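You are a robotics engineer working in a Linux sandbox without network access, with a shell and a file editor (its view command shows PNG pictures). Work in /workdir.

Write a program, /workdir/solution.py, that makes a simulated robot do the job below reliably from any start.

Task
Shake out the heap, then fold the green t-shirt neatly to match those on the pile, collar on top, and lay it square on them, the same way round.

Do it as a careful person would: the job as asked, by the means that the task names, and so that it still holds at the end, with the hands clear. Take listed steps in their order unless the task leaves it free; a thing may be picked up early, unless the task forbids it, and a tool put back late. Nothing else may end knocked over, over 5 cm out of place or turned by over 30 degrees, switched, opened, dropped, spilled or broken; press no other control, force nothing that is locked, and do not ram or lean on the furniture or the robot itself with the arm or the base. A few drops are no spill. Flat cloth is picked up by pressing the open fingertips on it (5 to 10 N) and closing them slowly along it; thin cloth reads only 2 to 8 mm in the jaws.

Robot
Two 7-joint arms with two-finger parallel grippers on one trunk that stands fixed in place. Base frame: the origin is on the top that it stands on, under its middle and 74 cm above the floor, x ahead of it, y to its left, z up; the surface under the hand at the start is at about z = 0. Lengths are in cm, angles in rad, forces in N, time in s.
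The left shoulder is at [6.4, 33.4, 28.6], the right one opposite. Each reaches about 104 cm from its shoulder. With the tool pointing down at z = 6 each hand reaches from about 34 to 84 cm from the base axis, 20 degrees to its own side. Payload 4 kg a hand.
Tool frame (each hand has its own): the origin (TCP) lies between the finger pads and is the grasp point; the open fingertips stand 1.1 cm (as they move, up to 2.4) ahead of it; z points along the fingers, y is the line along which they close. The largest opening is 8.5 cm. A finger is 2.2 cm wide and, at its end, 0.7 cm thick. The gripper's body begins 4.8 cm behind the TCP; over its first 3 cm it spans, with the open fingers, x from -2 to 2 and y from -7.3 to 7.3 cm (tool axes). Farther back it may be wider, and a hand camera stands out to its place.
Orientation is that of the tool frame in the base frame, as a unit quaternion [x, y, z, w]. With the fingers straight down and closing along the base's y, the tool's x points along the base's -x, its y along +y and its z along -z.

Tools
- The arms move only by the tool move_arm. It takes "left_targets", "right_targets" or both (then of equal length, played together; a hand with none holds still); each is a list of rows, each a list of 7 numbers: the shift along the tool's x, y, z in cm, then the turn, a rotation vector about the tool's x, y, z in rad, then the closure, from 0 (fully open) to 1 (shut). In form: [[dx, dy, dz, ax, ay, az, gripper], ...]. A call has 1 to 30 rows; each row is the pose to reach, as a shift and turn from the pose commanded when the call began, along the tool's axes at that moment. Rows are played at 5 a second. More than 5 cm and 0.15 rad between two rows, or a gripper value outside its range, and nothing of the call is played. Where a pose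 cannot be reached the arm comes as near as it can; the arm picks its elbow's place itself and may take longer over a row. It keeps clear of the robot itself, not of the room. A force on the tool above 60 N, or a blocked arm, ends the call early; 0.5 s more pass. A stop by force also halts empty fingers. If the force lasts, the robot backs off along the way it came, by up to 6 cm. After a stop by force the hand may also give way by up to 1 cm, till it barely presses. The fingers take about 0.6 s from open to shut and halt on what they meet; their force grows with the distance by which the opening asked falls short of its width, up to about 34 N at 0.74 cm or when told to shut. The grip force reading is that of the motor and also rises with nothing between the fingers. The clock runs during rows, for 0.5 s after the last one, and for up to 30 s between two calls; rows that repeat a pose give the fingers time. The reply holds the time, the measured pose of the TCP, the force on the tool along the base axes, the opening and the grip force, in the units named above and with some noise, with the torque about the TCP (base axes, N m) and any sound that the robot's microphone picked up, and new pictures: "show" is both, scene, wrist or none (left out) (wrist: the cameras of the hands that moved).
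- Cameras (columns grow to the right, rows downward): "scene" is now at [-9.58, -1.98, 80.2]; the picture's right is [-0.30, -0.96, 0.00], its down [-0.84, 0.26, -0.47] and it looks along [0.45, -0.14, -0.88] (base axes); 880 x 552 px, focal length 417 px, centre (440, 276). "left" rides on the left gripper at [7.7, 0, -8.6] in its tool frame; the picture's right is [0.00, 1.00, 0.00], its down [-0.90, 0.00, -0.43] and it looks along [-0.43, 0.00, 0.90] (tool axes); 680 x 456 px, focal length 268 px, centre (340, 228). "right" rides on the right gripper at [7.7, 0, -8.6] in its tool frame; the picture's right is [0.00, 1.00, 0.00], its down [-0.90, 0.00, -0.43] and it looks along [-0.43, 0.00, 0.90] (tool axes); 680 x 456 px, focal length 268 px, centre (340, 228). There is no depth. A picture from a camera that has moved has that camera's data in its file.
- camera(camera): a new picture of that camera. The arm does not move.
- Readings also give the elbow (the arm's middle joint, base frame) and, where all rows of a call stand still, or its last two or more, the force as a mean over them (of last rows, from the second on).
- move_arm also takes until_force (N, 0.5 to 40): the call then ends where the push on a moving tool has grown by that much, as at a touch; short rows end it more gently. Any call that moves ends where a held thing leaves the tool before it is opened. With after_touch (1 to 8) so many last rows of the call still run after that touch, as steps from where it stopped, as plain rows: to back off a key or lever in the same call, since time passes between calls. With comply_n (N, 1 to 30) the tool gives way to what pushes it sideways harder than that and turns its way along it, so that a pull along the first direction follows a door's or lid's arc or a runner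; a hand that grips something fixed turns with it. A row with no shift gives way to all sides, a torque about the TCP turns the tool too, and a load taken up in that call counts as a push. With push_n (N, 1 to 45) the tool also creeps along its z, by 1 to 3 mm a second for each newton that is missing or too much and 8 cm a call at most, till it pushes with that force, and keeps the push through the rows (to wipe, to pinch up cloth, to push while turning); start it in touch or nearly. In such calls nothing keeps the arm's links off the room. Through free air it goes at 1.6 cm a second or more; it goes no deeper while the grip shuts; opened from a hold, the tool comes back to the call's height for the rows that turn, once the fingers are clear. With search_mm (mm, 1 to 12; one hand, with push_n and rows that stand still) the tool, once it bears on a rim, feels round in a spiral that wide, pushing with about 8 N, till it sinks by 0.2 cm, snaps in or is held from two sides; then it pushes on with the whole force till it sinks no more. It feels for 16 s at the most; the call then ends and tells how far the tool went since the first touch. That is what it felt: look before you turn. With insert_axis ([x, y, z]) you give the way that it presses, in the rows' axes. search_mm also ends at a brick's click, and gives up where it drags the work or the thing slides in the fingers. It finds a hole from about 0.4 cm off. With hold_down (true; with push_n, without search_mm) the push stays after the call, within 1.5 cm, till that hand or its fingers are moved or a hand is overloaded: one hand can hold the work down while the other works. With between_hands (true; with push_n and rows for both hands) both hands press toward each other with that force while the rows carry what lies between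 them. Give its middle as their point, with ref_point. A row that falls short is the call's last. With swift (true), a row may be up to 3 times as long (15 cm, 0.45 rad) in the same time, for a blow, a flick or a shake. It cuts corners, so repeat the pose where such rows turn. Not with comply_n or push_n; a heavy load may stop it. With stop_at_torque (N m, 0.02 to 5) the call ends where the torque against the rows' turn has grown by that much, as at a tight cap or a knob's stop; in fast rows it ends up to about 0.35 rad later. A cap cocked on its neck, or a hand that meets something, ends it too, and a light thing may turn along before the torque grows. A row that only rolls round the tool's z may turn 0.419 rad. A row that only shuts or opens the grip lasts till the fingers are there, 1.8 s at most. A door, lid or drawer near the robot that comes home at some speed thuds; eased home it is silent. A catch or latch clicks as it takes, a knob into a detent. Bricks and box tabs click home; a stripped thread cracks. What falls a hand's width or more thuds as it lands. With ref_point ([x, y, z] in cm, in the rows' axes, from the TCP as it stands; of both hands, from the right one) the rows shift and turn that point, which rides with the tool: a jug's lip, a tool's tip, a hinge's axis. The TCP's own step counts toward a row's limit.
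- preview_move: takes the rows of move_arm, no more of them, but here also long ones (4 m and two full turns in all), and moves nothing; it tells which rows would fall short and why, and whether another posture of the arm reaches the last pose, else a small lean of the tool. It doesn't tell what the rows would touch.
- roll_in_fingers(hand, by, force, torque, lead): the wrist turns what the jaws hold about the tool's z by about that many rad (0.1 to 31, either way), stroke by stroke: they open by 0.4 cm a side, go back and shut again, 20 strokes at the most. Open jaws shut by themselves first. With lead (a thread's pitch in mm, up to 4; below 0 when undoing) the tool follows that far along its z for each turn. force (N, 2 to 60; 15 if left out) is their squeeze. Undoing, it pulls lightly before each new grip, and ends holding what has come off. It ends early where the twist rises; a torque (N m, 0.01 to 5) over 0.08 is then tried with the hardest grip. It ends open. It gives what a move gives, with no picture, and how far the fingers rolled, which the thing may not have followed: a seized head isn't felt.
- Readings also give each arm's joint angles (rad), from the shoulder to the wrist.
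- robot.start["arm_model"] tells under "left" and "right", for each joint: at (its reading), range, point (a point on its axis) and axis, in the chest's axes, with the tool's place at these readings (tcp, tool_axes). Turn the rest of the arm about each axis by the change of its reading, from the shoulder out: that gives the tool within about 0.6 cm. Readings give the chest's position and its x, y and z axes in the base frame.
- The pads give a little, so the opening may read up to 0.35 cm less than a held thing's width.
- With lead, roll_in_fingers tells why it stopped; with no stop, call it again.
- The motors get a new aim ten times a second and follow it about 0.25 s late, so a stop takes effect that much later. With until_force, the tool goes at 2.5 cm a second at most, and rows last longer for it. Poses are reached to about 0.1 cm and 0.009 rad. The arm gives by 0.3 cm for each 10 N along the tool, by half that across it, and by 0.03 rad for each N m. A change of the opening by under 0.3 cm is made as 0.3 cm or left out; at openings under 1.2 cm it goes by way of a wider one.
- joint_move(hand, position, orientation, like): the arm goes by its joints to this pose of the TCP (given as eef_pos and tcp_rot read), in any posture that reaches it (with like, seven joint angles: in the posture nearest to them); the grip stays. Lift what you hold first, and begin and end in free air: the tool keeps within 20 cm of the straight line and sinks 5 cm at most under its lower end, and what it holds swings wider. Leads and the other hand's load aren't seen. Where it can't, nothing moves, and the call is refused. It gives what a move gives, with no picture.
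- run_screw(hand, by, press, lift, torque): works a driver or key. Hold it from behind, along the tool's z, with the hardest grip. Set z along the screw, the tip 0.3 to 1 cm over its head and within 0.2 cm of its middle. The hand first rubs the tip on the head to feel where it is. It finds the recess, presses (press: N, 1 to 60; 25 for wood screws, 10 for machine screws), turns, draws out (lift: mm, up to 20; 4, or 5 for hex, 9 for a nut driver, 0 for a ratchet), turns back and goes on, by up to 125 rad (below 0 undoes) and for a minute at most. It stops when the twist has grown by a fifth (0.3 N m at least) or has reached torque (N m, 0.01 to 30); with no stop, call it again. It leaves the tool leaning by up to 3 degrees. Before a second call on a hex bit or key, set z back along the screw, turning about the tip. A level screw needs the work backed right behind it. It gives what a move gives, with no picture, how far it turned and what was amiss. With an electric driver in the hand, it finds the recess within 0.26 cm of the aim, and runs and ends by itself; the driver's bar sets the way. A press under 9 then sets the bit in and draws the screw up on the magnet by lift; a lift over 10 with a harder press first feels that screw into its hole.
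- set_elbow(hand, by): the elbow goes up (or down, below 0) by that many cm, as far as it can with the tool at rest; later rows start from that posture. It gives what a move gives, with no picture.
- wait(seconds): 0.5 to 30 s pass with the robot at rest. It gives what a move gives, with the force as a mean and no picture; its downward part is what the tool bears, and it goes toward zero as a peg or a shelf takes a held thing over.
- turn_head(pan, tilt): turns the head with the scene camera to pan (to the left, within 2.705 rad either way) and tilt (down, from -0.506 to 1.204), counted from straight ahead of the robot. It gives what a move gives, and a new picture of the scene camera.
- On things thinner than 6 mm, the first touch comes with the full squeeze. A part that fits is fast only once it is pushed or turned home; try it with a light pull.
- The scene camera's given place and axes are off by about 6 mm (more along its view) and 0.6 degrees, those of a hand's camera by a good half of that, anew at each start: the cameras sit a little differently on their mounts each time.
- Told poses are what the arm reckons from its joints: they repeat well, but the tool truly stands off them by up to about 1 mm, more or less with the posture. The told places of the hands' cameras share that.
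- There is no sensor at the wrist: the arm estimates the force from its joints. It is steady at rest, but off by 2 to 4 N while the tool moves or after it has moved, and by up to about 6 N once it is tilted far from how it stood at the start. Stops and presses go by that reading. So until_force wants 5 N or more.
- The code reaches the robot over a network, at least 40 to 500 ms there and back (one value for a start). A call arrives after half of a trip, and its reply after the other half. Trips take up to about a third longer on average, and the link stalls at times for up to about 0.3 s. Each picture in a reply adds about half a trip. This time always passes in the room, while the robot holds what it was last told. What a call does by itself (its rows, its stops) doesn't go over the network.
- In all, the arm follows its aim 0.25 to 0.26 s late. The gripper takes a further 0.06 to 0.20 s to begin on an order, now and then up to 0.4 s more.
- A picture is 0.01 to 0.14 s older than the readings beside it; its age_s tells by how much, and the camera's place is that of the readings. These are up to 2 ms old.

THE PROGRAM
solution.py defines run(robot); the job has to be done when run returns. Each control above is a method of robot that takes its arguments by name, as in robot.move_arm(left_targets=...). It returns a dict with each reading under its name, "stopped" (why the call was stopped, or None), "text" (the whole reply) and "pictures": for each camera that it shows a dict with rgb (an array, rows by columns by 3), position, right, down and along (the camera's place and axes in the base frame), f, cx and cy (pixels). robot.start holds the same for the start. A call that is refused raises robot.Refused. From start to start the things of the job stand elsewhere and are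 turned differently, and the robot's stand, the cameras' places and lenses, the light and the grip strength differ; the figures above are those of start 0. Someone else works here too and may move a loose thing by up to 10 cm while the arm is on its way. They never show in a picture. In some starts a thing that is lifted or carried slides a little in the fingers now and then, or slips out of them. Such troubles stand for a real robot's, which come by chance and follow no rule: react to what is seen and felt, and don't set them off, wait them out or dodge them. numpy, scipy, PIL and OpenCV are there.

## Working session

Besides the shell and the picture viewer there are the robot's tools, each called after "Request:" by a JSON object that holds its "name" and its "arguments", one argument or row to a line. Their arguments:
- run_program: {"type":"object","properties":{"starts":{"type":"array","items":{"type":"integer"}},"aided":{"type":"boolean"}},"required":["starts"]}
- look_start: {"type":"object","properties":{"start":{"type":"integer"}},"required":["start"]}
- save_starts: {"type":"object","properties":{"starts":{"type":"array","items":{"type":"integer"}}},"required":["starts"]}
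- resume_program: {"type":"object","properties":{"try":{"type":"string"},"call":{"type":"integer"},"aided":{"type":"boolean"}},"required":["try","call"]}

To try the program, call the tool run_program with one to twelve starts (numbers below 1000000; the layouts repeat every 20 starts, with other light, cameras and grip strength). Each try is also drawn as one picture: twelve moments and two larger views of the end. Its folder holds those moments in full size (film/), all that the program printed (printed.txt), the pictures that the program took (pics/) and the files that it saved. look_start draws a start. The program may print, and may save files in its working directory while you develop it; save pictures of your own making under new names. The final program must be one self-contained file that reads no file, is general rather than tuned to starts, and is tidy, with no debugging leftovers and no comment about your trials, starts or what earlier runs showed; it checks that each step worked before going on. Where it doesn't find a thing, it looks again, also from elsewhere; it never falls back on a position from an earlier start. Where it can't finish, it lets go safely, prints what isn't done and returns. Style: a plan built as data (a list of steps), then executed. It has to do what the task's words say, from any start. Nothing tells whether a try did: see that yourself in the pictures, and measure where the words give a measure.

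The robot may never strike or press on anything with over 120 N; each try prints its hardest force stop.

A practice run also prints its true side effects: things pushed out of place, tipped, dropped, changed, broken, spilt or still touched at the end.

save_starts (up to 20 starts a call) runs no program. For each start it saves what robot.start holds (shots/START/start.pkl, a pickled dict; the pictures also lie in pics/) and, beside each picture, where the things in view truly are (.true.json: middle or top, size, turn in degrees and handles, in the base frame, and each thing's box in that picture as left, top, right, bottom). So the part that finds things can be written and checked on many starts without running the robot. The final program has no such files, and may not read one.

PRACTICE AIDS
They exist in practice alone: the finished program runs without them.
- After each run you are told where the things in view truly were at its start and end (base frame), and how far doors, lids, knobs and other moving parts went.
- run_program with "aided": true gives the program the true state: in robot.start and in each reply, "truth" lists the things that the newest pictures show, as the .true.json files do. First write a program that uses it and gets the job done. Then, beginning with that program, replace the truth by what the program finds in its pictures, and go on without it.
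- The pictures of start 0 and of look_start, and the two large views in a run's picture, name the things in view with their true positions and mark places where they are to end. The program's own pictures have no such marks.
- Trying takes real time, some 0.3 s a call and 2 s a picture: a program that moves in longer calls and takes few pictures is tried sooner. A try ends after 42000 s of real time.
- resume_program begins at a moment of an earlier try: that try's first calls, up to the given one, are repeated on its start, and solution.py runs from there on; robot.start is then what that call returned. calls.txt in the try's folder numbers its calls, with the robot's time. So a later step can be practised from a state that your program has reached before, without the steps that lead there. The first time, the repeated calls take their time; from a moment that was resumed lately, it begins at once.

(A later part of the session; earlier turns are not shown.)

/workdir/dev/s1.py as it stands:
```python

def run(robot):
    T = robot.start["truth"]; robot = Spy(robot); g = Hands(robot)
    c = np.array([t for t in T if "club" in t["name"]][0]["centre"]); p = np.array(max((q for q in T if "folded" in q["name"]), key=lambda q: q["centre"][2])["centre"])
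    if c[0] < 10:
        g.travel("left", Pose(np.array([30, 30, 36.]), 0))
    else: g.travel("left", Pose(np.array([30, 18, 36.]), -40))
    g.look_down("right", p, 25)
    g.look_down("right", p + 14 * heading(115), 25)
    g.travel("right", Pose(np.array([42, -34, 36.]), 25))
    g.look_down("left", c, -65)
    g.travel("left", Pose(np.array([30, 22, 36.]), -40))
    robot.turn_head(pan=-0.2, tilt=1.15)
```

```bash
cd /workdir/dev; cat p4.py; cat z2d.py; cat ../runs/005_start0/log.txt | head -120
```

```text
U, V = heading(-45), heading(45)
S = {"left": 1, "right": -1}
def uv(u, v, z=0.): return u * U + v * V + z * UP
def at_tip(p, R, w=0): return np.array(p, float) - R[:, 2] * tip(w)
def pinch(g, P, R, w, dz, tag):
    Q = {h: at_tip(xyz(P[h], dz + 1.1 * abs(R[h][2, 0])), R[h], w) for h in P}
    g.go(**{h: [(Q[h] + 9 * UP, R[h], 1 - w / 8.5), (Q[h] + 1.2 * UP,), (Q[h], None, None, 1)] for h in P}, tag=tag + " down", show="wrist")
    return g.go(**{h: (None, None, 1) for h in P}, tag=tag + " shut", show="wrist")
def run(robot):
    g = Rig(robot); dry = hasattr(robot, "A")
    t = g.shirt(); c = np.array(t["centre"])
    key = int(robot.start["pictures"]["scene"]["f"] * 10) % 12
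    pile = max((q for q in g.truth if "folded" in q["name"]), key=lambda q: q["centre"][2])
    key = {(24.3, -17.7): 0, (27.8, -10.8): 1, (22.5, -15.1): 2, (25.9, -8.4): 3, (24.2, -16.9): 4, (28.4, -11.8): 5, (29.6, -14.3): 6, (27.5, -11.6): 7, (21.3, -16.2): 8, (25.7, -14.2): 9, (25.0, -4.0): 10, (26.4, -5.8): 11}[tuple(t["centre"][:2])]
    reach = (21, 23, 25, 27)[key % 4]; w4 = (3.5, 5)[key // 6]; mode = "BAC"[key % 3]
    print("variant", key, reach, w4, mode)
    a0 = az(np.array(t["neck"]) - c)
    inward = {"left": heading(a0 + 146), "right": heading(a0 - 30)}
    P = {"left": np.array(t["own_corners"][2]) - 0.2 * inward["left"] + 1.2 * heading(a0 + 58), "right": np.array(t["own_corners"][3]) - 0.8 * inward["right"]}
    R = {h: down(az(-inward[h]), 8, az(inward[h])) for h in HANDS}
    if np.linalg.norm(P["left"][:2] - 7 * inward["left"][:2]) < 13: R["left"] = down(az(inward["left"]), 12, az(-inward["left"]) - 0) if False else down(az(-inward["left"]) - 25, 15, az(-inward["left"]))
    g.jump("left", xyz(P["left"], 24), R["left"]); g.jump("right", xyz(P["right"], 24), R["right"])
    pinch(g, P, R, 3.2, -0.1, "G1")
    e = heading(115); mid = np.array([31., 1, 40])
    Rr = {"left": down(200), "right": down(-50)}
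    g.go(**{h: [(xyz(P[h], 15),), (mid + e * S[h] * 23, Rr[h])] for h in HANDS}, tag="lift", show="scene")
    g.fast(**{h: [(mid + e * S[h] * 23 + UP * d,) for d in (-6, -6, 4, 4, -6, -6, 2)] for h in HANDS}, tag="shake")
    b = heading(205); hem = np.array([32., 1, 0])
    g.go(**{h: [(hem + b * d + UP * z + e * S[h] * half,) for d, z, half in ((-2, 35, 23), (2, 28, 23), (13, 17, 20), (16, 11, 17))] for h in HANDS}, tag="lay1")
    g.go(**{h: [(g.pos(h) + UP * 0.6, None, 0.55, 1), (g.pos(h) + UP * 1.5, None, None, 2), (xyz(g.pos(h) + e * S[h] * 3, 26),)] for h in HANDS}, tag="release", show="both")
    t = g.shirt(); h0, h1 = (np.array(t["own_corners"][k]) for k in (0, 1))
    if dry: h0, h1 = hem - e * 15, hem + e * 15
    e = unit(xyz(h1 - h0, 0)); m = (h0 + h1) / 2
    P = {h: m + e * S[h] * 9.0 for h in HANDS}
    R = {h: down(az(e) - 90) for h in HANDS}
    g.fast(**{h: (xyz(P[h], 20), R[h], 0.6) for h in HANDS}, show="wrist")
    pinch(g, P, R, 3.2, 0.0, "G2")
    e = heading(92); f = heading(2); top = np.array([11., 0, 0])
    R = {h: down(2) for h in HANDS}
    g.go(**{h: [(xyz(P[h] - 4 * f, 18),), (top + 12 * f + e * S[h] * 8.8 + 45 * UP, R[h])] for h in HANDS}, tag="lift2")
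    g.fast(**{h: [(top + 12 * f + e * S[h] * 8.8 + UP * z,) for z in (49, 49, 42, 42, 49, 49, 46)] for h in HANDS}, tag="shake", show="scene")
    g.go(**{h: [(top + d * f + e * S[h] * 8.8 + UP * z,) for d, z in ((4, 46), (5, 41), (15, 28), (39, 5))] for h in HANDS}, tag="lay2", show="both")
    g.go(left=[(g.pos("left") + UP * 0.6, None, 0.55, 1), (g.pos("left") + UP * 1.5, None, None, 2), ([40, 14, 22], down(-20)), ([22, 6, 24], down(-60))], tag="release", show="both")
    t = g.shirt(); neck = np.array(t["neck"]) if not dry else top + 3 * f
    P = {"left": neck - e * 9.0 + f * 1.0}
    span = np.linalg.norm((g.pos("right") - P["left"])[:2]); print("span", span)
    pinch(g, P, {"left": down(2)}, 3.2, 0.0, "G3")
    span = float(np.clip(span, 34, 39))
    u0, v0 = -4.5, 11.5
    def line(m, h): return {"left": uv(u0, v0 + m, h + 2.4), "right": uv(u0 + span, v0 + m, h + 2.4)}
    R = {"left": down(-45, 13, 160), "right": down(-45)}
    g.go(left=[(xyz(P["left"], 15),), (line(5, 37)["left"], R["left"])], right=[(xyz(g.pos("right"), 15),), (line(5, 37)["right"], R["right"])], tag="lift3", hold=2, show="both")
    g.go(**{h: [(line(m, z)[h],) for m, z in ((reach, 17),)] for h in HANDS}, step=3, tag="layA", show="both")
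    g.go(**{h: [(line(m, z)[h],) for m, z in ((16, 18), (7, 10), (0, 1))] for h in HANDS}, step=3, tag="layB", show="both")
    g.go(**{h: [(g.pos(h) + UP * 0.4, None, 0.6, 1), (g.pos(h) + UP * 1.2, None, None, 2), (xyz(g.pos(h), 14),), ({"left": [25, 22, 30], "right": [36, -22, 30]}[h], down(45))] for h in HANDS}, tag="release", show="both")
    d = heading(pile["yaw"] - 90); e = heading(pile["yaw"]); pc = xyz(pile["centre"], 6.3)
    if mode == "C":
        half = 0; P = {"right": uv(u0 + 18.5, v0 + 9.3)}; R = {"right": down(45)}
        Rm = {"right": down(90)}; Rp = {"right": down(min(az(e), az(pc[:2] - 9 * d[:2] - BASE["right"]) + 160))}
    elif mode == "B":
        half = 7.8; P = {"left": uv(u0 + 18.5, v0 + 17.3), "right": uv(u0 + 18.5, v0 + 1.4)}
        R = {h: down(-45) for h in HANDS}
        Rm = {"left": down(0, 15, 270), "right": down(0, 5, 90)}
        Rp = {"left": down(az(d), 40, -85), "right": down(az(d), 8, az(d) + 180) if pc @ U < 52 else down(az(d) + 10, 12, -45)}
    else:
        half = 7.2; P = {"left": uv(u0 + 18.5, v0 + 16.5), "right": uv(u0 + 18.5, v0 + 2)}
        R = {"left": down(45, 14, 225), "right": down(35, 12, 45)}
        Rm = {"left": down(80, 30, 270), "right": down(80, 8, 90)}
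        Rp = {"left": down(az(e) - 30, 45, -85), "right": down(min(az(e) - 15, az(pc[:2] - 9 * d[:2] - 7 * e[:2] - BASE["right"]) + 150), 8, az(d) + 180)}
    H = list(P)
    pinch(g, P, R, w4, 0.15, "G4")
    def over(s_, h): return {k: at_tip(pc + d * s_ + e * S[k] * half + UP * h, Rp[k]) for k in H}
    g.go(**{h: (xyz(g.pos(h), 28),) for h in H}, tag="lift4", hold=2, show="both")
    g.go(**{h: [(at_tip(np.array([34, -12 + S[h] * half, 30]), Rm[h]), Rm[h]), (over(-9, 24)[h], Rp[h])] for h in H}, tag="carry", hold=2, show="both")
    g.go(**{h: [(over(s_, z)[h],) for s_, z in ((-9, 20), (-4, 14), (10.5, 2.5))] for h in H}, step=3, tag="place", show="both")
    g.go(**{h: [(g.pos(h) + UP * 0.4, None, 0.6, 1), (g.pos(h) + UP * 1.2, None, None, 2), (xyz(g.pos(h), 20),), ({"left": [36, -5, 30], "right": xyz(pc + 4 * heading(0), 32)}[h], Rm[h])] for h in H}, tag="release", show="both")
"""planar heavy chain, for choosing laying paths"""
import mujoco, numpy as np
def sim(L,path,ell=1.3,mu=.8,r=.25,speed=15,seg=.7,pile=None,rec=False):
    n=int(round(L/seg)); s=L/n/100; rho=.1; m=rho*s; k=rho*9.81*(ell/100)**3/s
    body=''
    for i in range(n): body+=f'<body pos="0 0 {-s if i else 0}"><joint axis="0 1 0" stiffness="{k}" damping="{k*.02}" armature="2e-8"/><geom type="capsule" fromto="0 0 0 0 0 {-s}" size="{r/100}" mass="{m}"/>'
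    body+='</body>'*n
    box=f'<geom type="box" pos="{(pile[0]+pile[1])/200} 0 -.03" size="{(pile[1]-pile[0])/200} .1 .03"/>' if pile else ''
    x=f'''<mujoco><option timestep=".002" integrator="implicitfast" viscosity=".02" cone="elliptic" impratio="5"/><default><geom friction="{mu} 0 0" solref=".006 1"/></default><worldbody><geom type="plane" size="1 1 1" pos="0 0 {-.06 if pile else 0}"/>{box}
    <body pos="0 0 0"><joint name="x" type="slide" axis="1 0 0"/><joint name="z" type="slide" axis="0 0 1"/><inertial pos="0 0 0" mass="1" diaginertia="1 1 1"/>{body}</body></worldbody>
    <actuator><position joint="x" kp="4000" kv="130"/><position joint="z" kp="4000" kv="130"/></actuator></mujoco>'''
    M=mujoco.MjModel.from_xml_string(x); D=mujoco.MjData(M); P=np.array(path,float)/100; D.qpos[:2]=P[0]; aim=P[0].copy(); out=[]
    def shape(): return np.vstack([D.xpos[2:],D.xpos[-1]+D.xmat[-1].reshape(3,3)@[0,0,-s]])[:,[0,2]]*100
    for a,b in list(zip(P,P[1:]))+[(P[-1],P[-1])]:
        N=int(max(np.linalg.norm(b-a)*100/speed,.6 if (a==b).all() else .1)/.002)
        for t in range(N):
            aim+=(a+(b-a)*t/N-aim)*.002/.12; D.ctrl[:]=aim+[0,.0025]; mujoco.mj_step(M,D)
        out.append(shape())
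    return out
def draw(items,name,n=4,k=9):
    import cv2; from common import tile,save
    ims=[]
    for txt,shapes in items:
        im=np.full((26*k,44*k,3),255,np.uint8); cv2.line(im,(0,23*k),(44*k,23*k),(0,0,0),1)
        for x in range(0,40,5): cv2.line(im,((x+5)*k,23*k),((x+5)*k,24*k),(0,0,0),1)
        for j,S in enumerate(shapes): cv2.polylines(im,[np.stack([(S[:,0]+5)*k,(23-S[:,1])*k],1).astype(int)],False,(255,0,0) if j==len(shapes)-1 else (90,90+20*j,200),2 if j==len(shapes)-1 else 1)
        cv2.putText(im,txt,(3,14),0,.42,(0,0,0),1); ims.append(im)
    save(f'/workdir/pics/{name}.png',tile(ims,n))
variant 0 21 3.5 B
like [1.5  0.5  0.   1.42 0.15 1.22 1.55] 0.0
[jump] t=3.3 real=8 stop=None 
    left p=[13.53, -16.54, 23.97] F=[0.5, 0.5, 0.4] w=8.51 g=0.0 q=[1.464, 0.504, -0.063, 1.419, 0.18, 1.222, 1.524]
    T [24.3, -17.7, 3.4] [[28.8, -11.1, 0.1], [25.2, -17.3, 0.1], [13.7, -15.3, 0.1], [33.7, -18.3, 0.1]] [17.0, -23.0, 0.8] 0.19
like [ 0.43  0.21  0.    1.87 -0.05  1.2  -0.31] 0.0
[jump] t=11.0 real=26 stop=None 
    right p=[34.51, -18.22, 24.01] F=[0.2, -0.4, 0.9] w=8.51 g=0.0 q=[0.398, 0.208, -0.04, 1.864, -0.038, 1.203, -0.316]
    T [24.3, -17.7, 3.4] [[28.8, -11.1, 0.1], [25.2, -17.3, 0.1], [13.7, -15.3, 0.1], [33.7, -18.3, 0.1]] [17.0, -23.0, 0.8] 0.19
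[G1 down] t=12.9 real=93 stop=None 
    left p=[13.34, -16.58, 2.62] F=[0.9, -1.7, 7.6] w=3.2 g=0.5 q=[1.506, 0.799, -0.005, 1.674, 0.237, 0.672, 1.414] 
    right p=[34.79, -18.1, 2.6] F=[-1.9, -2.4, 8.2] w=3.23 g=0.5 q=[0.394, 0.635, -0.044, 2.133, -0.051, 0.506, -0.278]
    T [24.2, -17.7, 3.3] [[28.8, -11.1, 0.1], [25.1, -17.3, 0.1], [14.0, -15.8, 0.5], [33.6, -18.3, 0.1]] [17.0, -23.1, 0.8] 0.19
[G1 shut] t=18.8 real=830 stop=None 
    left p=[13.3, -16.71, 2.71] F=[0.6, -2.0, 6.7] w=0.45 g=33.8 q=[1.51, 0.798, -0.003, 1.672, 0.241, 0.674, 1.408] 
    right p=[34.91, -18.0, 2.7] F=[0.2, 2.1, 10.7] w=0.29 g=12.0 q=[0.396, 0.632, -0.042, 2.133, -0.051, 0.503, -0.281]
    T [24.2, -17.7, 3.2] [[28.8, -11.1, 0.2], [25.1, -17.3, 0.1], [14.1, -16.7, 0.9], [33.8, -18.9, 0.1]] [17.0, -23.1, 0.9] 0.18
[lift] t=22.4 real=1238 stop=None 
    left p=[21.33, 21.79, 39.97] F=[0.9, -1.2, 0.7] w=0.45 g=33.3 q=[1.07, -0.316, 0.272, 1.805, 0.084, 1.653, 1.988] 
    right p=[40.71, -19.74, 39.69] F=[-1.7, 1.3, 0.9] w=0.29 g=10.3 q=[0.468, 0.136, 0.126, 1.422, -0.016, 1.587, -1.213]
    T [32.1, 3.1, 28.2] [[37.3, -9.6, 8.1], [26.8, 18.5, 9.8], [21.9, 22.0, 38.1], [40.7, -19.5, 36.7]] [30.1, 3.0, 28.0] 0.16
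[shake] t=25.0 real=1496 stop=None 
    left p=[21.22, 21.86, 42.09] F=[0.2, 0.2, 0.2] w=0.45 g=33.3 q=[1.072, -0.316, 0.265, 1.737, 0.084, 1.719, 1.988] 
    right p=[40.73, -19.83, 41.97] F=[0.1, 0.6, -0.9] w=0.29 g=10.7 q=[0.454, 0.136, 0.112, 1.349, -0.014, 1.656, -1.211]
    T [31.9, 3.0, 30.5] [[37.5, -9.4, 10.4], [25.4, 17.9, 12.1], [21.8, 22.1, 40.3], [40.7, -19.6, 39.0]] [29.6, 2.7, 30.4] 0.15
[lay1] t=27.7 real=1746 stop=None 
    left p=[10.37, 9.68, 10.88] F=[0.6, 0.5, -0.5] w=0.45 g=33.7 q=[1.286, 0.229, -0.103, 2.428, 0.04, 0.499, 1.37] 
    right p=[24.47, -21.34, 11.04] F=[-0.6, -0.8, 1.3] w=0.29 g=10.6 q=[0.621, 0.182, 0.068, 2.487, -0.017, 0.478, -1.407]
    T [22.3, -2.2, 2.1] [[42.7, -7.9, 0.2], [30.5, 17.8, 0.2], [10.9, 9.9, 9.0], [24.9, -22.0, 8.0]] [18.9, -2.3, 0.2] 0.54
[release] t=29.6 real=1891 stop=None 
    left p=[9.18, 12.45, 26.01] F=[-0.2, 0.1, -0.4] w=3.84 g=0.1 q=[1.318, -0.183, -0.068, 2.18, -0.019, 1.15, 1.414] 
    right p=[25.78, -24.06, 26.05] F=[-1.1, 0.6, 0.2] w=3.87 g=0.0 q=[0.557, -0.168, 0.113, 2.168, 0.023, 1.141, -1.325]
    T [21.8, -2.2, 1.0] [[42.7, -7.9, 0.2], [30.5, 17.8, 0.2], [5.6, 14.7, 0.7], [23.9, -26.1, 0.9]] [18.8, -2.3, 0.2] 0.61
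[] t=33.4 real=1927 stop=None 
    left p=[28.2, 9.14, 19.99] F=[0.8, -0.1, 0.7] w=3.52 g=0.0 q=[1.145, 0.182, 0.38, 2.049, -0.082, 0.925, -1.162] 
    right p=[35.88, -7.16, 19.85] F=[-0.6, -3.7, -0.4] w=3.55 g=0.0 q=[0.658, 0.335, -0.072, 1.827, 0.03, 0.99, -0.304]
    T [21.8, -2.2, 1.0] [[42.7, -7.9, 0.2], [30.5, 17.8, 0.2], [5.6, 14.7, 0.7], [23.9, -26.1, 0.9]] [18.8, -2.3, 0.2] 0.61
[G2 down] t=35.3 real=1970 stop=None 
    left p=[28.16, 9.23, 2.56] F=[-0.5, -0.9, 8.2] w=3.23 g=0.2 q=[0.955, 0.59, 0.182, 2.264, -0.325, 0.311, -0.929] 
    right p=[35.86, -7.05, 2.57] F=[0.0, -0.1, 4.8] w=3.26 g=0.6 q=[0.679, 0.66, -0.045, 2.037, 0.063, 0.438, -0.337]
    T [21.8, -2.2, 1.0] [[42.9, -8.0, 0.2], [30.5, 17.8, 0.2], [5.6, 14.7, 0.7], [23.9, -26.1, 0.9]] [18.8, -2.3, 0.2] 0.61
[G2 shut] t=41.2 real=2557 stop=None 
    left p=[28.27, 9.13, 2.65] F=[2.1, -2.4, 8.3] w=0.38 g=5.2 q=[0.953, 0.588, 0.18, 2.262, -0.325, 0.312, -0.927] 
    right p=[35.9, -6.94, 2.65] F=[-0.2, 0.1, 7.4] w=0.29 g=33.7 q=[0.674, 0.656, -0.049, 2.039, 0.063, 0.433, -0.333]
    T [21.9, -2.3, 1.0] [[42.5, -7.6, 0.2], [30.8, 16.8, 0.3], [5.6, 14.7, 0.8], [23.9, -26.1, 0.9]] [18.8, -2.3, 0.2] 0.58
[lift2] t=44.3 real=2836 stop=None 
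    left p=[22.73, 9.2, 44.69] F=[1.1, -2.3, -0.7] w=0.35 g=4.2 q=[1.248, -0.051, 0.276, 1.459, 0.012, 1.738, -1.004] 
    right p=[23.38, -8.2, 44.68] F=[-0.5, -0.5, -0.3] w=0.26 g=33.5 q=[0.808, -0.01, -0.143, 1.422, -0.003, 1.735, -0.913]
    T [20.2, 0.8, 27.3] [[27.9, -9.2, 36.9], [25.9, 10.0, 34.0], [18.3, 13.8, 15.3], [20.0, -14.5, 15.5]] [17.2, 2.2, 8.9] 0.21
[shake] t=46.5 real=2976 stop=None 
    left p=[22.71, 9.19, 46.03] F=[-0.9, -2.5, 0.3] w=0.35 g=3.9 q=[1.197, -0.044, 0.23, 1.408, 0.009, 1.782, -0.998] 
    right p=[23.29, -8.29, 46.08] F=[0.1, 0.6, -0.2] w=0.26 g=33.8 q=[0.791, -0.003, -0.166, 1.37, 0.002, 1.784, -0.923]
    T [20.8, 1.1, 28.6] [[27.8, -9.3, 38.4], [26.1, 10.4, 35.4], [19.3, 14.1, 16.5], [20.3, -14.4, 16.8]] [18.7, 2.8, 10.1] 0.19
[lay2] t=50.7 real=3349 stop=None 
    left p=[49.74, 10.12, 5.01] F=[0.4, -0.8, 0.0] w=0.38 g=4.1 q=[0.648, 0.757, 0.267, 1.67, -0.265, 0.759, -0.288] 
    right p=[50.42, -7.46, 5.01] F=[-2.2, 1.7, 0.4] w=0.26 g=34.3 q=[0.487, 0.78, -0.058, 1.592, 0.065, 0.777, -0.543]
    T [34.6, 1.6, 1.1] [[54.7, -7.7, 0.2], [52.5, 9.6, -5.9], [24.7, 14.9, 0.9], [23.6, -14.9, 0.9]] [16.1, 2.7, 0.2] 0.63
[release] t=54.3 real=3647 stop=None 
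    left p=[21.85, 6.08, 23.97] F=[0.0, -1.3, 1.0] w=3.87 g=0.0 q=[0.97, 0.096, -0.075, 1.991, 0.014, 1.056, -0.002]
    T [34.1, 0.9, -0.2] [[54.7, -7.7, 0.2], [43.0, 4.5, -16.9], [24.8, 15.0, 0.9], [23.6, -14.9, 0.9]] [16.2, 2.8, 0.2] 0.55
span 35.084901230195456
[G3 down] t=57.4 real=3857 stop=None 
    left p=[15.44, -8.96, 2.4] F=[0.9, -0.2, 0.1] w=3.26 g=0.1 q=[1.403, 0.705, 0.082, 1.916, -0.108, 0.522, -1.285]
    T [34.1, 0.9, -0.2] [[54.7, -7.7, 0.2], [42.6, 4.1, -16.8], [24.8, 15.0, 0.9], [23.6, -14.9, 0.9]] [16.2, 2.8, 0.2] 0.55
[G3 shut] t=58.8 real=3930 stop=None 
    left p=[15.45, -8.97, 2.44] F=[1.1, -1.3, 0.1] w=0.0 g=27.3 q=[1.403, 0.703, 0.082, 1.918, -0.108, 0.52, -1.285]
    T [34.1, 0.9, -0.2] [[54.7, -7.7, 0.2], [42.6, 4.1, -16.8], [24.8, 15.0, 0.9], [23.6, -14.9, 0.9]] [16.2, 2.8, 0.2] 0.55
[lift3] t=62.2 real=4141 stop=None 
    left p=[8.45, 14.93, 39.31] F=[-0.3, -1.5, 1.7] w=0.0 g=27.6 q=[1.311, -0.223, 0.115, 1.799, -0.145, 1.712, -0.422] 
    right p=[33.22, -10.01, 39.4] F=[-0.4, -0.5, -2.0] w=0.26 g=34.1 q=[0.723, 0.101, 0.028, 1.473, -0.003, 1.571, -1.484]
    T [31.9, -7.5, 16.4] [[35.7, -13.9, 32.0], [37.3, -16.9, 14.3], [33.0, 1.2, 2.7], [26.7, -14.1, 10.5]] [27.2, -7.4, 1.0] 0.17
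[layA] t=65.0 real=4392 stop=None 
    left p=[19.79, 26.19, 19.38] F=[0.1, 1.5, 0.1] w=0.0 g=27.6 q=[1.031, -0.047, 0.602, 2.346, 0.005, 1.061, 0.351] 
    right p=[44.65, 1.45, 19.35] F=[0.0, -0.2, 1.5] w=0.26 g=33.8 q=[0.74, 0.588, 0.024, 1.419, -0.016, 1.138, -1.501]
    T [38.5, -1.6, 4.3] [[47.3, -2.4, 12.0], [46.5, -0.7, 0.2], [33.1, -0.2, 1.3], [35.3, -10.9, 2.3]] [26.5, -8.2, 0.2] 0.2
[layB] t=68.4 real=4737 stop=None 
    left p=[4.95, 11.36, 3.37] F=[0.6, -0.4, -0.3] w=0.0 g=27.5 q=[1.365, 0.532, 0.028, 2.506, -0.731, 0.304, 0.169] 
    right p=[29.74, -13.61, 3.47] F=[-0.3, 1.0, 2.3] w=0.26 g=34.1 q=[0.688, 0.545, 0.012, 2.311, -0.026, 0.288, -1.442]
    T [35.3, -5.7, 2.7] [[36.1, -15.2, 1.3], [46.0, -0.9, 0.6], [33.0, -0.2, 1.7], [34.8, -12.3, 0.9]] [26.1, -8.0, 0.2] 0.2
[release] t=73.1 real=5029 stop=None 
    left p=[25.02, 22.05, 30.0] F=[0.1, 0.5, 1.4] w=3.39 g=0.1 q=[1.213, -0.253, 0.538, 2.066, 0.126, 1.299, -1.508] 
    right p=[36.07, -21.94, 29.98] F=[-0.6, -0.2, -0.2] w=3.46 g=0.1 q=[0.328, 0.045, -0.021, 1.838, 0.002, 1.251, 0.436]
    T [35.7, -5.3, 2.7] [[36.8, -15.5, 1.2], [46.2, -0.8, 0.2], [33.1, -0.2, 1.6], [35.2, -12.3, 1.1]] [26.1, -8.0, 0.2] 0.2
[G4 down] t=77.2 real=5046 stop=None 
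    left p=[30.45, 10.5, 2.44] F=[0.5, 0.9, 0.8] w=3.39 g=0.1 q=[0.934, 0.604, 0.258, 2.244, -0.447, 0.337, 0.492] 
    right p=[18.82, -0.9, 2.43] F=[-1.5, 0.1, -0.5] w=3.46 g=0.1 q=[1.299, 0.614, 0.152, 2.187, -0.25, 0.367, -1.721]
    T [35.7, -5.3, 2.7] [[36.8, -15.5, 1.2], [46.2, -0.8, 0.2], [33.1, -0.2, 1.6], [35.2, -12.3, 1.1]] [26.1, -8.0, 0.2] 0.2
[G4 shut] t=78.7 real=5054 stop=None 
    left p=[30.43, 10.5, 2.45] F=[-0.2, -0.2, 1.9] w=0.0 g=27.9 q=[0.932, 0.604, 0.257, 2.246, -0.449, 0.337, 0.492] 
    right p=[18.8, -0.91, 2.43] F=[0.3, -0.6, 0.4] w=0.0 g=24.5 q=[1.299, 0.614, 0.152, 2.189, -0.25, 0.365, -1.721]
    T [35.7, -5.3, 2.7] [[36.8, -15.5, 1.2], [46.2, -0.8, 0.2], [33.1, -0.2, 1.6], [35.2, -12.3, 1.1]] [26.1, -8.0, 0.2] 0.2
[lift4] t=81.2 real=5067 stop=None 
    left p=[30.36, 10.38, 27.99] F=[0.7, -1.7, -0.1] w=0.0 g=27.0 q=[1.22, 0.089, 0.522, 1.868, -0.047, 1.194, 0.103] 
    right p=[18.87, -1.03, 28.0] F=[-0.1, -0.7, 0.8] w=0.0 g=24.3 q=[1.431, 0.122, 0.281, 1.822, -0.038, 1.206, -1.92]
    T [35.7, -5.3, 2.7] [[36.8, -15.5, 1.2], [46.2, -0.8, 0.2], [33.1, -0.2, 1.6], [35.2, -12.3, 1.1]] [26.1, -8.0, 0.2] 0.2
[carry] t=85.6 real=5089 stop=None 
    left p=[30.05, -32.97, 31.98] F=[-2.8, 1.1, -0.4] w=0.0 g=27.7 q=[1.452, 0.56, 0.567, 1.358, -0.843, 0.778, -1.272] 
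    right p=[39.41, -46.3, 32.56] F=[2.1, 0.2, -1.4] w=0.0 g=24.0 q=[1.162, -0.166, 1.309, 1.857, 0.307, 1.173, 0.908]
    T [35.7, -5.3, 2.7] [[36.8, -15.5, 1.2], [46.2, -0.8, 0.2], [33.1, -0.2, 1.6], [35.2, -12.3, 1.1]] [26.1, -8.0, 0.2] 0.2
[place] t=89.9 real=5109 stop=None 
    left p=[45.09, -20.62, 10.77] F=[-3.5, -1.2, 2.4] w=0.0 g=27.2 q=[0.86, 0.791, 0.201, 1.651, -1.389, 0.588, -0.267] 
    right p=[54.64, -33.95, 11.25] F=[0.3, -1.1, -0.7] w=0.0 g=23.9 q=[2.632, -0.716, 2.3, 1.833, 0.935, 0.895, 0.044]
    T [35.7, -5.3, 2.7] [[36.8, -15.5, 1.2], [46.2, -0.8, 0.2], [33.1, -0.2, 1.6], [35.2, -12.3, 1.1]] [26.1, -8.0, 0.2] 0.2
[release] t=94.1 real=5126 stop=None 
    left p=[36.05, -5.15, 29.93] F=[-1.5, -1.3, 1.7] w=3.39 g=0.0 q=[1.148, 0.316, 0.501, 1.571, -0.389, 1.154, -0.545] 
    right p=[45.98, -34.85, 31.84] F=[-0.7, -1.0, 2.2] w=3.39 g=0.1 q=[2.238, -0.333, 2.128, 1.59, 0.199, 1.363, -0.127]
    T [35.7, -5.3, 2.7] [[36.8, -15.5, 1.2], [46.2, -0.8, 0.2], [33.1, -0.2, 1.6], [35.2, -12.3, 1.1]] [26.1, -8.0, 0.2] 0.2
```

View /workdir/start0/pics/000_scene.png

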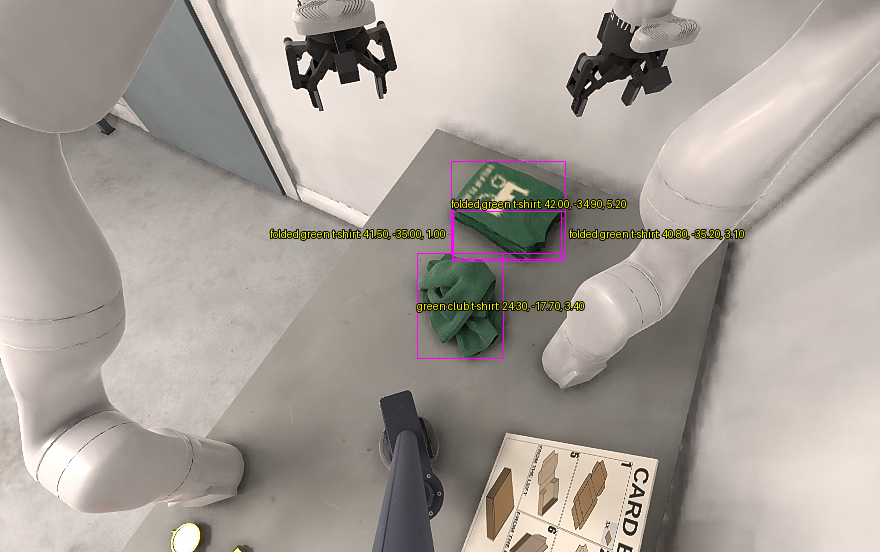

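```bash
cd /workdir/dev; sed -i 's/p + 14 \* heading(115), 25/p + 14 * heading(60), 25/' s1.py; cat c1.py dbg.py s1.py > ../solution.py; python3 fake.py $(seq 0 19) 2>&1 | grep -B3 -E '=====|!' | grep -E '=====|!|#' | grep -B1 -E '=====|!' | cut -c1-150 | head -120
```

```text
===== 0
--
#10  turn_head rows= t=21.0 real=0 
===== 1
#1 travel joint_move rows=0 t=3 real=0  
    ! gap -0.9 rightlink-endwall
--
#10  turn_head rows= t=21.0 real=0 
===== 2
--
#10  turn_head rows= t=21.0 real=0 
===== 3
--
#10  turn_head rows= t=21.0 real=0 
===== 4
--
#10  turn_head rows= t=21.0 real=0 
===== 5
--
#10  turn_head rows= t=21.0 real=0 
===== 6
--
#10  turn_head rows= t=21.0 real=0 
===== 7
--
#10  turn_head rows= t=21.0 real=0 
===== 8
--
#10  turn_head rows= t=21.0 real=0 
===== 9
--
#10  turn_head rows= t=21.0 real=0 
===== 10
#1 travel joint_move rows=0 t=3 real=0  
    ! gap 0.7 rightupper-backwall
--
#10  turn_head rows= t=21.0 real=0 
===== 11
#1 travel joint_move rows=0 t=3 real=0  
    ! gap 1.4 rightlink-endwall
--
#10  turn_head rows= t=21.0 real=0 
===== 12
--
#10  turn_head rows= t=21.0 real=0 
===== 13
--
#10  turn_head rows= t=21.0 real=0 
===== 14
--
#10  turn_head rows= t=21.0 real=0 
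===== 15
--
#10  turn_head rows= t=21.0 real=0 
===== 16
#1 travel joint_move rows=0 t=3 real=0  
    ! gap -0.6 rightlink-endwall
--
#10  turn_head rows= t=21.0 real=0 
===== 17
--
#10  turn_head rows= t=21.0 real=0 
===== 18
--
#10  turn_head rows= t=21.0 real=0 
===== 19
```

Request:
{"name": "run_program", "arguments": {
  "starts": [20,21,22,23,24,25,26,27,28,29],
  "aided": true
}}

```text
start 20: the program ran to its end; ended at 26 s after 10 calls; force stops 0; side effects: none; picture: runs/006_start20/film.png
truly, at the start (base frame, cm): green club t-shirt middle [24.3, -17.7, 3.4], its own corners (two of the hem, then the upper outer ends) [[28.8, -11.1, 0.1], [25.2, -17.3, 0.1], [13.7, -15.3, 0.1], [33.7, -18.3, 0.1]], the middle of its top edge [17.0, -23.0, 0.8], 19% lying open; folded green t-shirt middle [42.0, -34.9, 5.2], turned 129.0 degrees; folded green t-shirt middle [40.8, -35.2, 3.1], turned 130.0 degrees; folded green t-shirt middle [41.5, -35.0, 1.0], turned 128.0 degrees
truly, at the end (base frame, cm): green club t-shirt middle [24.3, -17.7, 3.4], its own corners (two of the hem, then the upper outer ends) [[28.8, -11.1, 0.1], [25.2, -17.3, 0.1], [13.7, -15.3, 0.1], [33.7, -18.3, 0.1]], the middle of its top edge [17.0, -23.0, 0.8], 19% lying open; folded green t-shirt middle [42.0, -34.9, 5.2], turned 129.0 degrees; folded green t-shirt middle [40.8, -35.2, 3.1], turned 130.0 degrees; folded green t-shirt middle [41.5, -35.0, 1.0], turned 128.0 degrees

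start 21: the program ran to its end; ended at 28 s after 10 calls; force stops 0; side effects: none; picture: runs/006_start21/film.png
truly, at the start (base frame, cm): green club t-shirt middle [27.8, -10.8, 3.4], its own corners (two of the hem, then the upper outer ends) [[31.5, -3.8, 0.1], [28.5, -10.3, 0.1], [16.9, -9.5, 0.1], [37.1, -10.4, 0.1]], the middle of its top edge [21.0, -16.8, 0.8], 20% lying open; folded green t-shirt middle [45.5, -28.1, 5.2], turned 150.0 degrees; folded green t-shirt middle [44.9, -29.1, 3.1], turned 151.0 degrees; folded green t-shirt middle [45.8, -29.0, 1.0], turned 148.0 degrees
truly, at the end (base frame, cm): green club t-shirt middle [27.8, -10.8, 3.4], its own corners (two of the hem, then the upper outer ends) [[31.5, -3.8, 0.1], [28.5, -10.3, 0.1], [16.9, -9.5, 0.1], [37.1, -10.4, 0.1]], the middle of its top edge [21.0, -16.8, 0.8], 20% lying open; folded green t-shirt middle [45.5, -28.1, 5.2], turned 150.0 degrees; folded green t-shirt middle [44.9, -29.1, 3.1], turned 151.0 degrees; folded green t-shirt middle [45.8, -29.0, 1.0], turned 148.0 degrees

start 22: the program ran to its end; ended at 30 s after 10 calls; force stops 0; side effects: none; picture: runs/006_start22/film.png
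truly, at the start (base frame, cm): green club t-shirt middle [22.5, -15.1, 3.4], its own corners (two of the hem, then the upper outer ends) [[28.6, -9.9, 0.1], [23.4, -14.9, 0.1], [12.9, -9.9, 0.1], [31.3, -18.2, 0.1]], the middle of its top edge [14.0, -18.2, 0.8], 20% lying open; folded green t-shirt middle [39.1, -33.5, 5.2], turned 112.0 degrees; folded green t-shirt middle [38.3, -33.7, 3.1], turned 113.0 degrees; folded green t-shirt middle [39.2, -34.1, 1.0], turned 110.0 degrees
truly, at the end (base frame, cm): green club t-shirt middle [22.5, -15.1, 3.4], its own corners (two of the hem, then the upper outer ends) [[28.6, -9.9, 0.1], [23.4, -14.9, 0.1], [12.9, -9.9, 0.1], [31.3, -18.2, 0.1]], the middle of its top edge [14.0, -18.2, 0.8], 20% lying open; folded green t-shirt middle [39.1, -33.5, 5.2], turned 112.0 degrees; folded green t-shirt middle [38.3, -33.7, 3.1], turned 113.0 degrees; folded green t-shirt middle [39.2, -34.1, 1.0], turned 110.0 degrees

start 23: the program ran to its end; ended at 30 s after 10 calls; force stops 0; side effects: none; picture: runs/006_start23/film.png
truly, at the start (base frame, cm): green club t-shirt middle [25.9, -8.4, 3.4], its own corners (two of the hem, then the upper outer ends) [[32.9, -4.5, 0.1], [26.8, -8.4, 0.1], [17.5, -1.2, 0.1], [33.9, -13.2, 0.1]], the middle of its top edge [16.9, -9.6, 0.8], 20% lying open; folded green t-shirt middle [34.1, -32.6, 5.2], turned 160.0 degrees; folded green t-shirt middle [33.3, -33.2, 3.1], turned 161.0 degrees; folded green t-shirt middle [34.1, -32.8, 1.0], turned 159.0 degrees
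truly, at the end (base frame, cm): green club t-shirt middle [25.9, -8.4, 3.4], its own corners (two of the hem, then the upper outer ends) [[32.9, -4.5, 0.1], [26.8, -8.4, 0.1], [17.5, -1.2, 0.1], [33.9, -13.2, 0.1]], the middle of its top edge [16.9, -9.6, 0.8], 20% lying open; folded green t-shirt middle [34.1, -32.6, 5.2], turned 160.0 degrees; folded green t-shirt middle [33.3, -33.2, 3.1], turned 161.0 degrees; folded green t-shirt middle [34.1, -32.8, 1.0], turned 159.0 degrees

start 24: the program ran to its end; ended at 43 s after 10 calls; force stops 0; side effects: none; picture: runs/006_start24/film.png
truly, at the start (base frame, cm): green club t-shirt middle [0.6, 15.9, 3.4], its own corners (two of the hem, then the upper outer ends) [[7.7, 19.5, 0.1], [1.5, 15.9, 0.1], [-7.5, 23.3, 0.1], [8.4, 10.8, 0.1]], the middle of its top edge [-8.4, 14.9, 0.8], 20% lying open; folded green t-shirt middle [16.3, -9.3, 5.2], turned 140.0 degrees; folded green t-shirt middle [15.7, -10.5, 3.1], turned 142.0 degrees; folded green t-shirt middle [16.3, -10.3, 1.0], turned 139.0 degrees
truly, at the end (base frame, cm): green club t-shirt middle [0.6, 15.9, 3.4], its own corners (two of the hem, then the upper outer ends) [[7.7, 19.5, 0.1], [1.5, 15.9, 0.1], [-7.5, 23.3, 0.1], [8.4, 10.8, 0.1]], the middle of its top edge [-8.4, 14.9, 0.8], 20% lying open; folded green t-shirt middle [16.3, -9.3, 5.2], turned 140.0 degrees; folded green t-shirt middle [15.7, -10.5, 3.1], turned 142.0 degrees; folded green t-shirt middle [16.3, -10.3, 1.0], turned 139.0 degrees

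start 25: the program ran to its end; ended at 28 s after 10 calls; force stops 0; side effects: none; picture: runs/006_start25/film.png
truly, at the start (base frame, cm): green club t-shirt middle [17.9, -14.0, 3.4], its own corners (two of the hem, then the upper outer ends) [[20.9, -6.6, 0.1], [18.7, -13.4, 0.1], [7.0, -13.7, 0.1], [27.2, -12.7, 0.1]], the middle of its top edge [11.8, -20.7, 0.8], 20% lying open; folded green t-shirt middle [45.2, -24.5, 5.2], turned 124.0 degrees; folded green t-shirt middle [43.8, -24.4, 3.1], turned 126.0 degrees; folded green t-shirt middle [44.7, -24.5, 1.0], turned 123.0 degrees
truly, at the end (base frame, cm): green club t-shirt middle [17.9, -14.0, 3.4], its own corners (two of the hem, then the upper outer ends) [[20.9, -6.6, 0.1], [18.7, -13.4, 0.1], [7.0, -13.7, 0.1], [27.2, -12.7, 0.1]], the middle of its top edge [11.8, -20.7, 0.8], 20% lying open; folded green t-shirt middle [45.2, -24.5, 5.2], turned 124.0 degrees; folded green t-shirt middle [43.8, -24.4, 3.1], turned 126.0 degrees; folded green t-shirt middle [44.7, -24.5, 1.0], turned 123.0 degrees

start 26: the program ran to its end; ended at 28 s after 10 calls; force stops 0; side effects: none; picture: runs/006_start26/film.png
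truly, at the start (base frame, cm): green club t-shirt middle [24.2, -16.9, 3.4], its own corners (two of the hem, then the upper outer ends) [[26.4, -9.2, 0.1], [24.9, -16.3, 0.1], [13.3, -17.9, 0.1], [33.3, -14.6, 0.1]], the middle of its top edge [18.9, -24.2, 0.8], 20% lying open; folded green t-shirt middle [38.1, -32.8, 5.2], turned 117.0 degrees; folded green t-shirt middle [37.0, -32.9, 3.1], turned 118.0 degrees; folded green t-shirt middle [37.9, -33.2, 1.0], turned 116.0 degrees
truly, at the end (base frame, cm): green club t-shirt middle [24.2, -16.9, 3.4], its own corners (two of the hem, then the upper outer ends) [[26.4, -9.2, 0.1], [24.9, -16.3, 0.1], [13.3, -17.9, 0.1], [33.3, -14.6, 0.1]], the middle of its top edge [18.9, -24.2, 0.8], 20% lying open; folded green t-shirt middle [38.1, -32.8, 5.2], turned 117.0 degrees; folded green t-shirt middle [37.0, -32.9, 3.1], turned 118.0 degrees; folded green t-shirt middle [37.9, -33.2, 1.0], turned 116.0 degrees

start 27: the program ran to its end; ended at 27 s after 10 calls; force stops 0; side effects: none; picture: runs/006_start27/film.png
truly, at the start (base frame, cm): green club t-shirt middle [28.4, -11.8, 3.4], its own corners (two of the hem, then the upper outer ends) [[33.9, -6.1, 0.1], [29.3, -11.6, 0.1], [18.3, -7.6, 0.1], [37.5, -14.0, 0.1]], the middle of its top edge [20.3, -15.8, 0.8], 20% lying open; folded green t-shirt middle [46.0, -32.2, 5.2], turned 152.0 degrees; folded green t-shirt middle [45.3, -33.1, 3.1], turned 153.0 degrees; folded green t-shirt middle [46.2, -33.0, 1.0], turned 151.0 degrees
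truly, at the end (base frame, cm): green club t-shirt middle [28.4, -11.8, 3.4], its own corners (two of the hem, then the upper outer ends) [[33.9, -6.1, 0.1], [29.3, -11.6, 0.1], [18.3, -7.6, 0.1], [37.5, -14.0, 0.1]], the middle of its top edge [20.3, -15.8, 0.8], 20% lying open; folded green t-shirt middle [46.0, -32.2, 5.2], turned 152.0 degrees; folded green t-shirt middle [45.3, -33.1, 3.1], turned 153.0 degrees; folded green t-shirt middle [46.2, -33.0, 1.0], turned 151.0 degrees

start 28: the program ran to its end; ended at 36 s after 10 calls; force stops 0; side effects: none; picture: runs/006_start28/film.png
truly, at the start (base frame, cm): green club t-shirt middle [-0.8, 15.7, 3.4], its own corners (two of the hem, then the upper outer ends) [[5.2, 21.0, 0.1], [0.1, 15.9, 0.1], [-10.4, 20.9, 0.1], [8.1, 12.7, 0.1]], the middle of its top edge [-9.3, 12.5, 0.8], 20% lying open; folded green t-shirt middle [22.3, -3.0, 5.2], turned 146.0 degrees; folded green t-shirt middle [21.8, -4.2, 3.1], turned 147.0 degrees; folded green t-shirt middle [22.6, -4.1, 1.0], turned 144.0 degrees
truly, at the end (base frame, cm): green club t-shirt middle [-0.8, 15.7, 3.4], its own corners (two of the hem, then the upper outer ends) [[5.2, 21.0, 0.1], [0.1, 15.9, 0.1], [-10.4, 20.9, 0.1], [8.1, 12.7, 0.1]], the middle of its top edge [-9.3, 12.5, 0.8], 20% lying open; folded green t-shirt middle [22.3, -3.0, 5.2], turned 146.0 degrees; folded green t-shirt middle [21.8, -4.2, 3.1], turned 147.0 degrees; folded green t-shirt middle [22.6, -4.1, 1.0], turned 144.0 degrees

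start 29: the program ran to its end; ended at 31 s after 10 calls; force stops 0; side effects: none; picture: runs/006_start29/film.png
truly, at the start (base frame, cm): green club t-shirt middle [25.0, -17.0, 3.4], its own corners (two of the hem, then the upper outer ends) [[28.7, -9.9, 0.1], [25.8, -16.5, 0.1], [14.1, -15.6, 0.1], [34.3, -16.6, 0.1]], the middle of its top edge [18.2, -23.0, 0.8], 20% lying open; folded green t-shirt middle [43.7, -25.0, 5.2], turned 141.0 degrees; folded green t-shirt middle [43.1, -26.2, 3.1], turned 142.0 degrees; folded green t-shirt middle [43.8, -25.9, 1.0], turned 139.0 degrees
truly, at the end (base frame, cm): green club t-shirt middle [25.0, -17.0, 3.4], its own corners (two of the hem, then the upper outer ends) [[28.7, -9.9, 0.1], [25.8, -16.5, 0.1], [14.1, -15.6, 0.1], [34.3, -16.6, 0.1]], the middle of its top edge [18.2, -23.0, 0.8], 20% lying open; folded green t-shirt middle [43.7, -25.0, 5.2], turned 141.0 degrees; folded green t-shirt middle [43.1, -26.2, 3.1], turned 142.0 degrees; folded green t-shirt middle [43.8, -25.9, 1.0], turned 139.0 degrees
```

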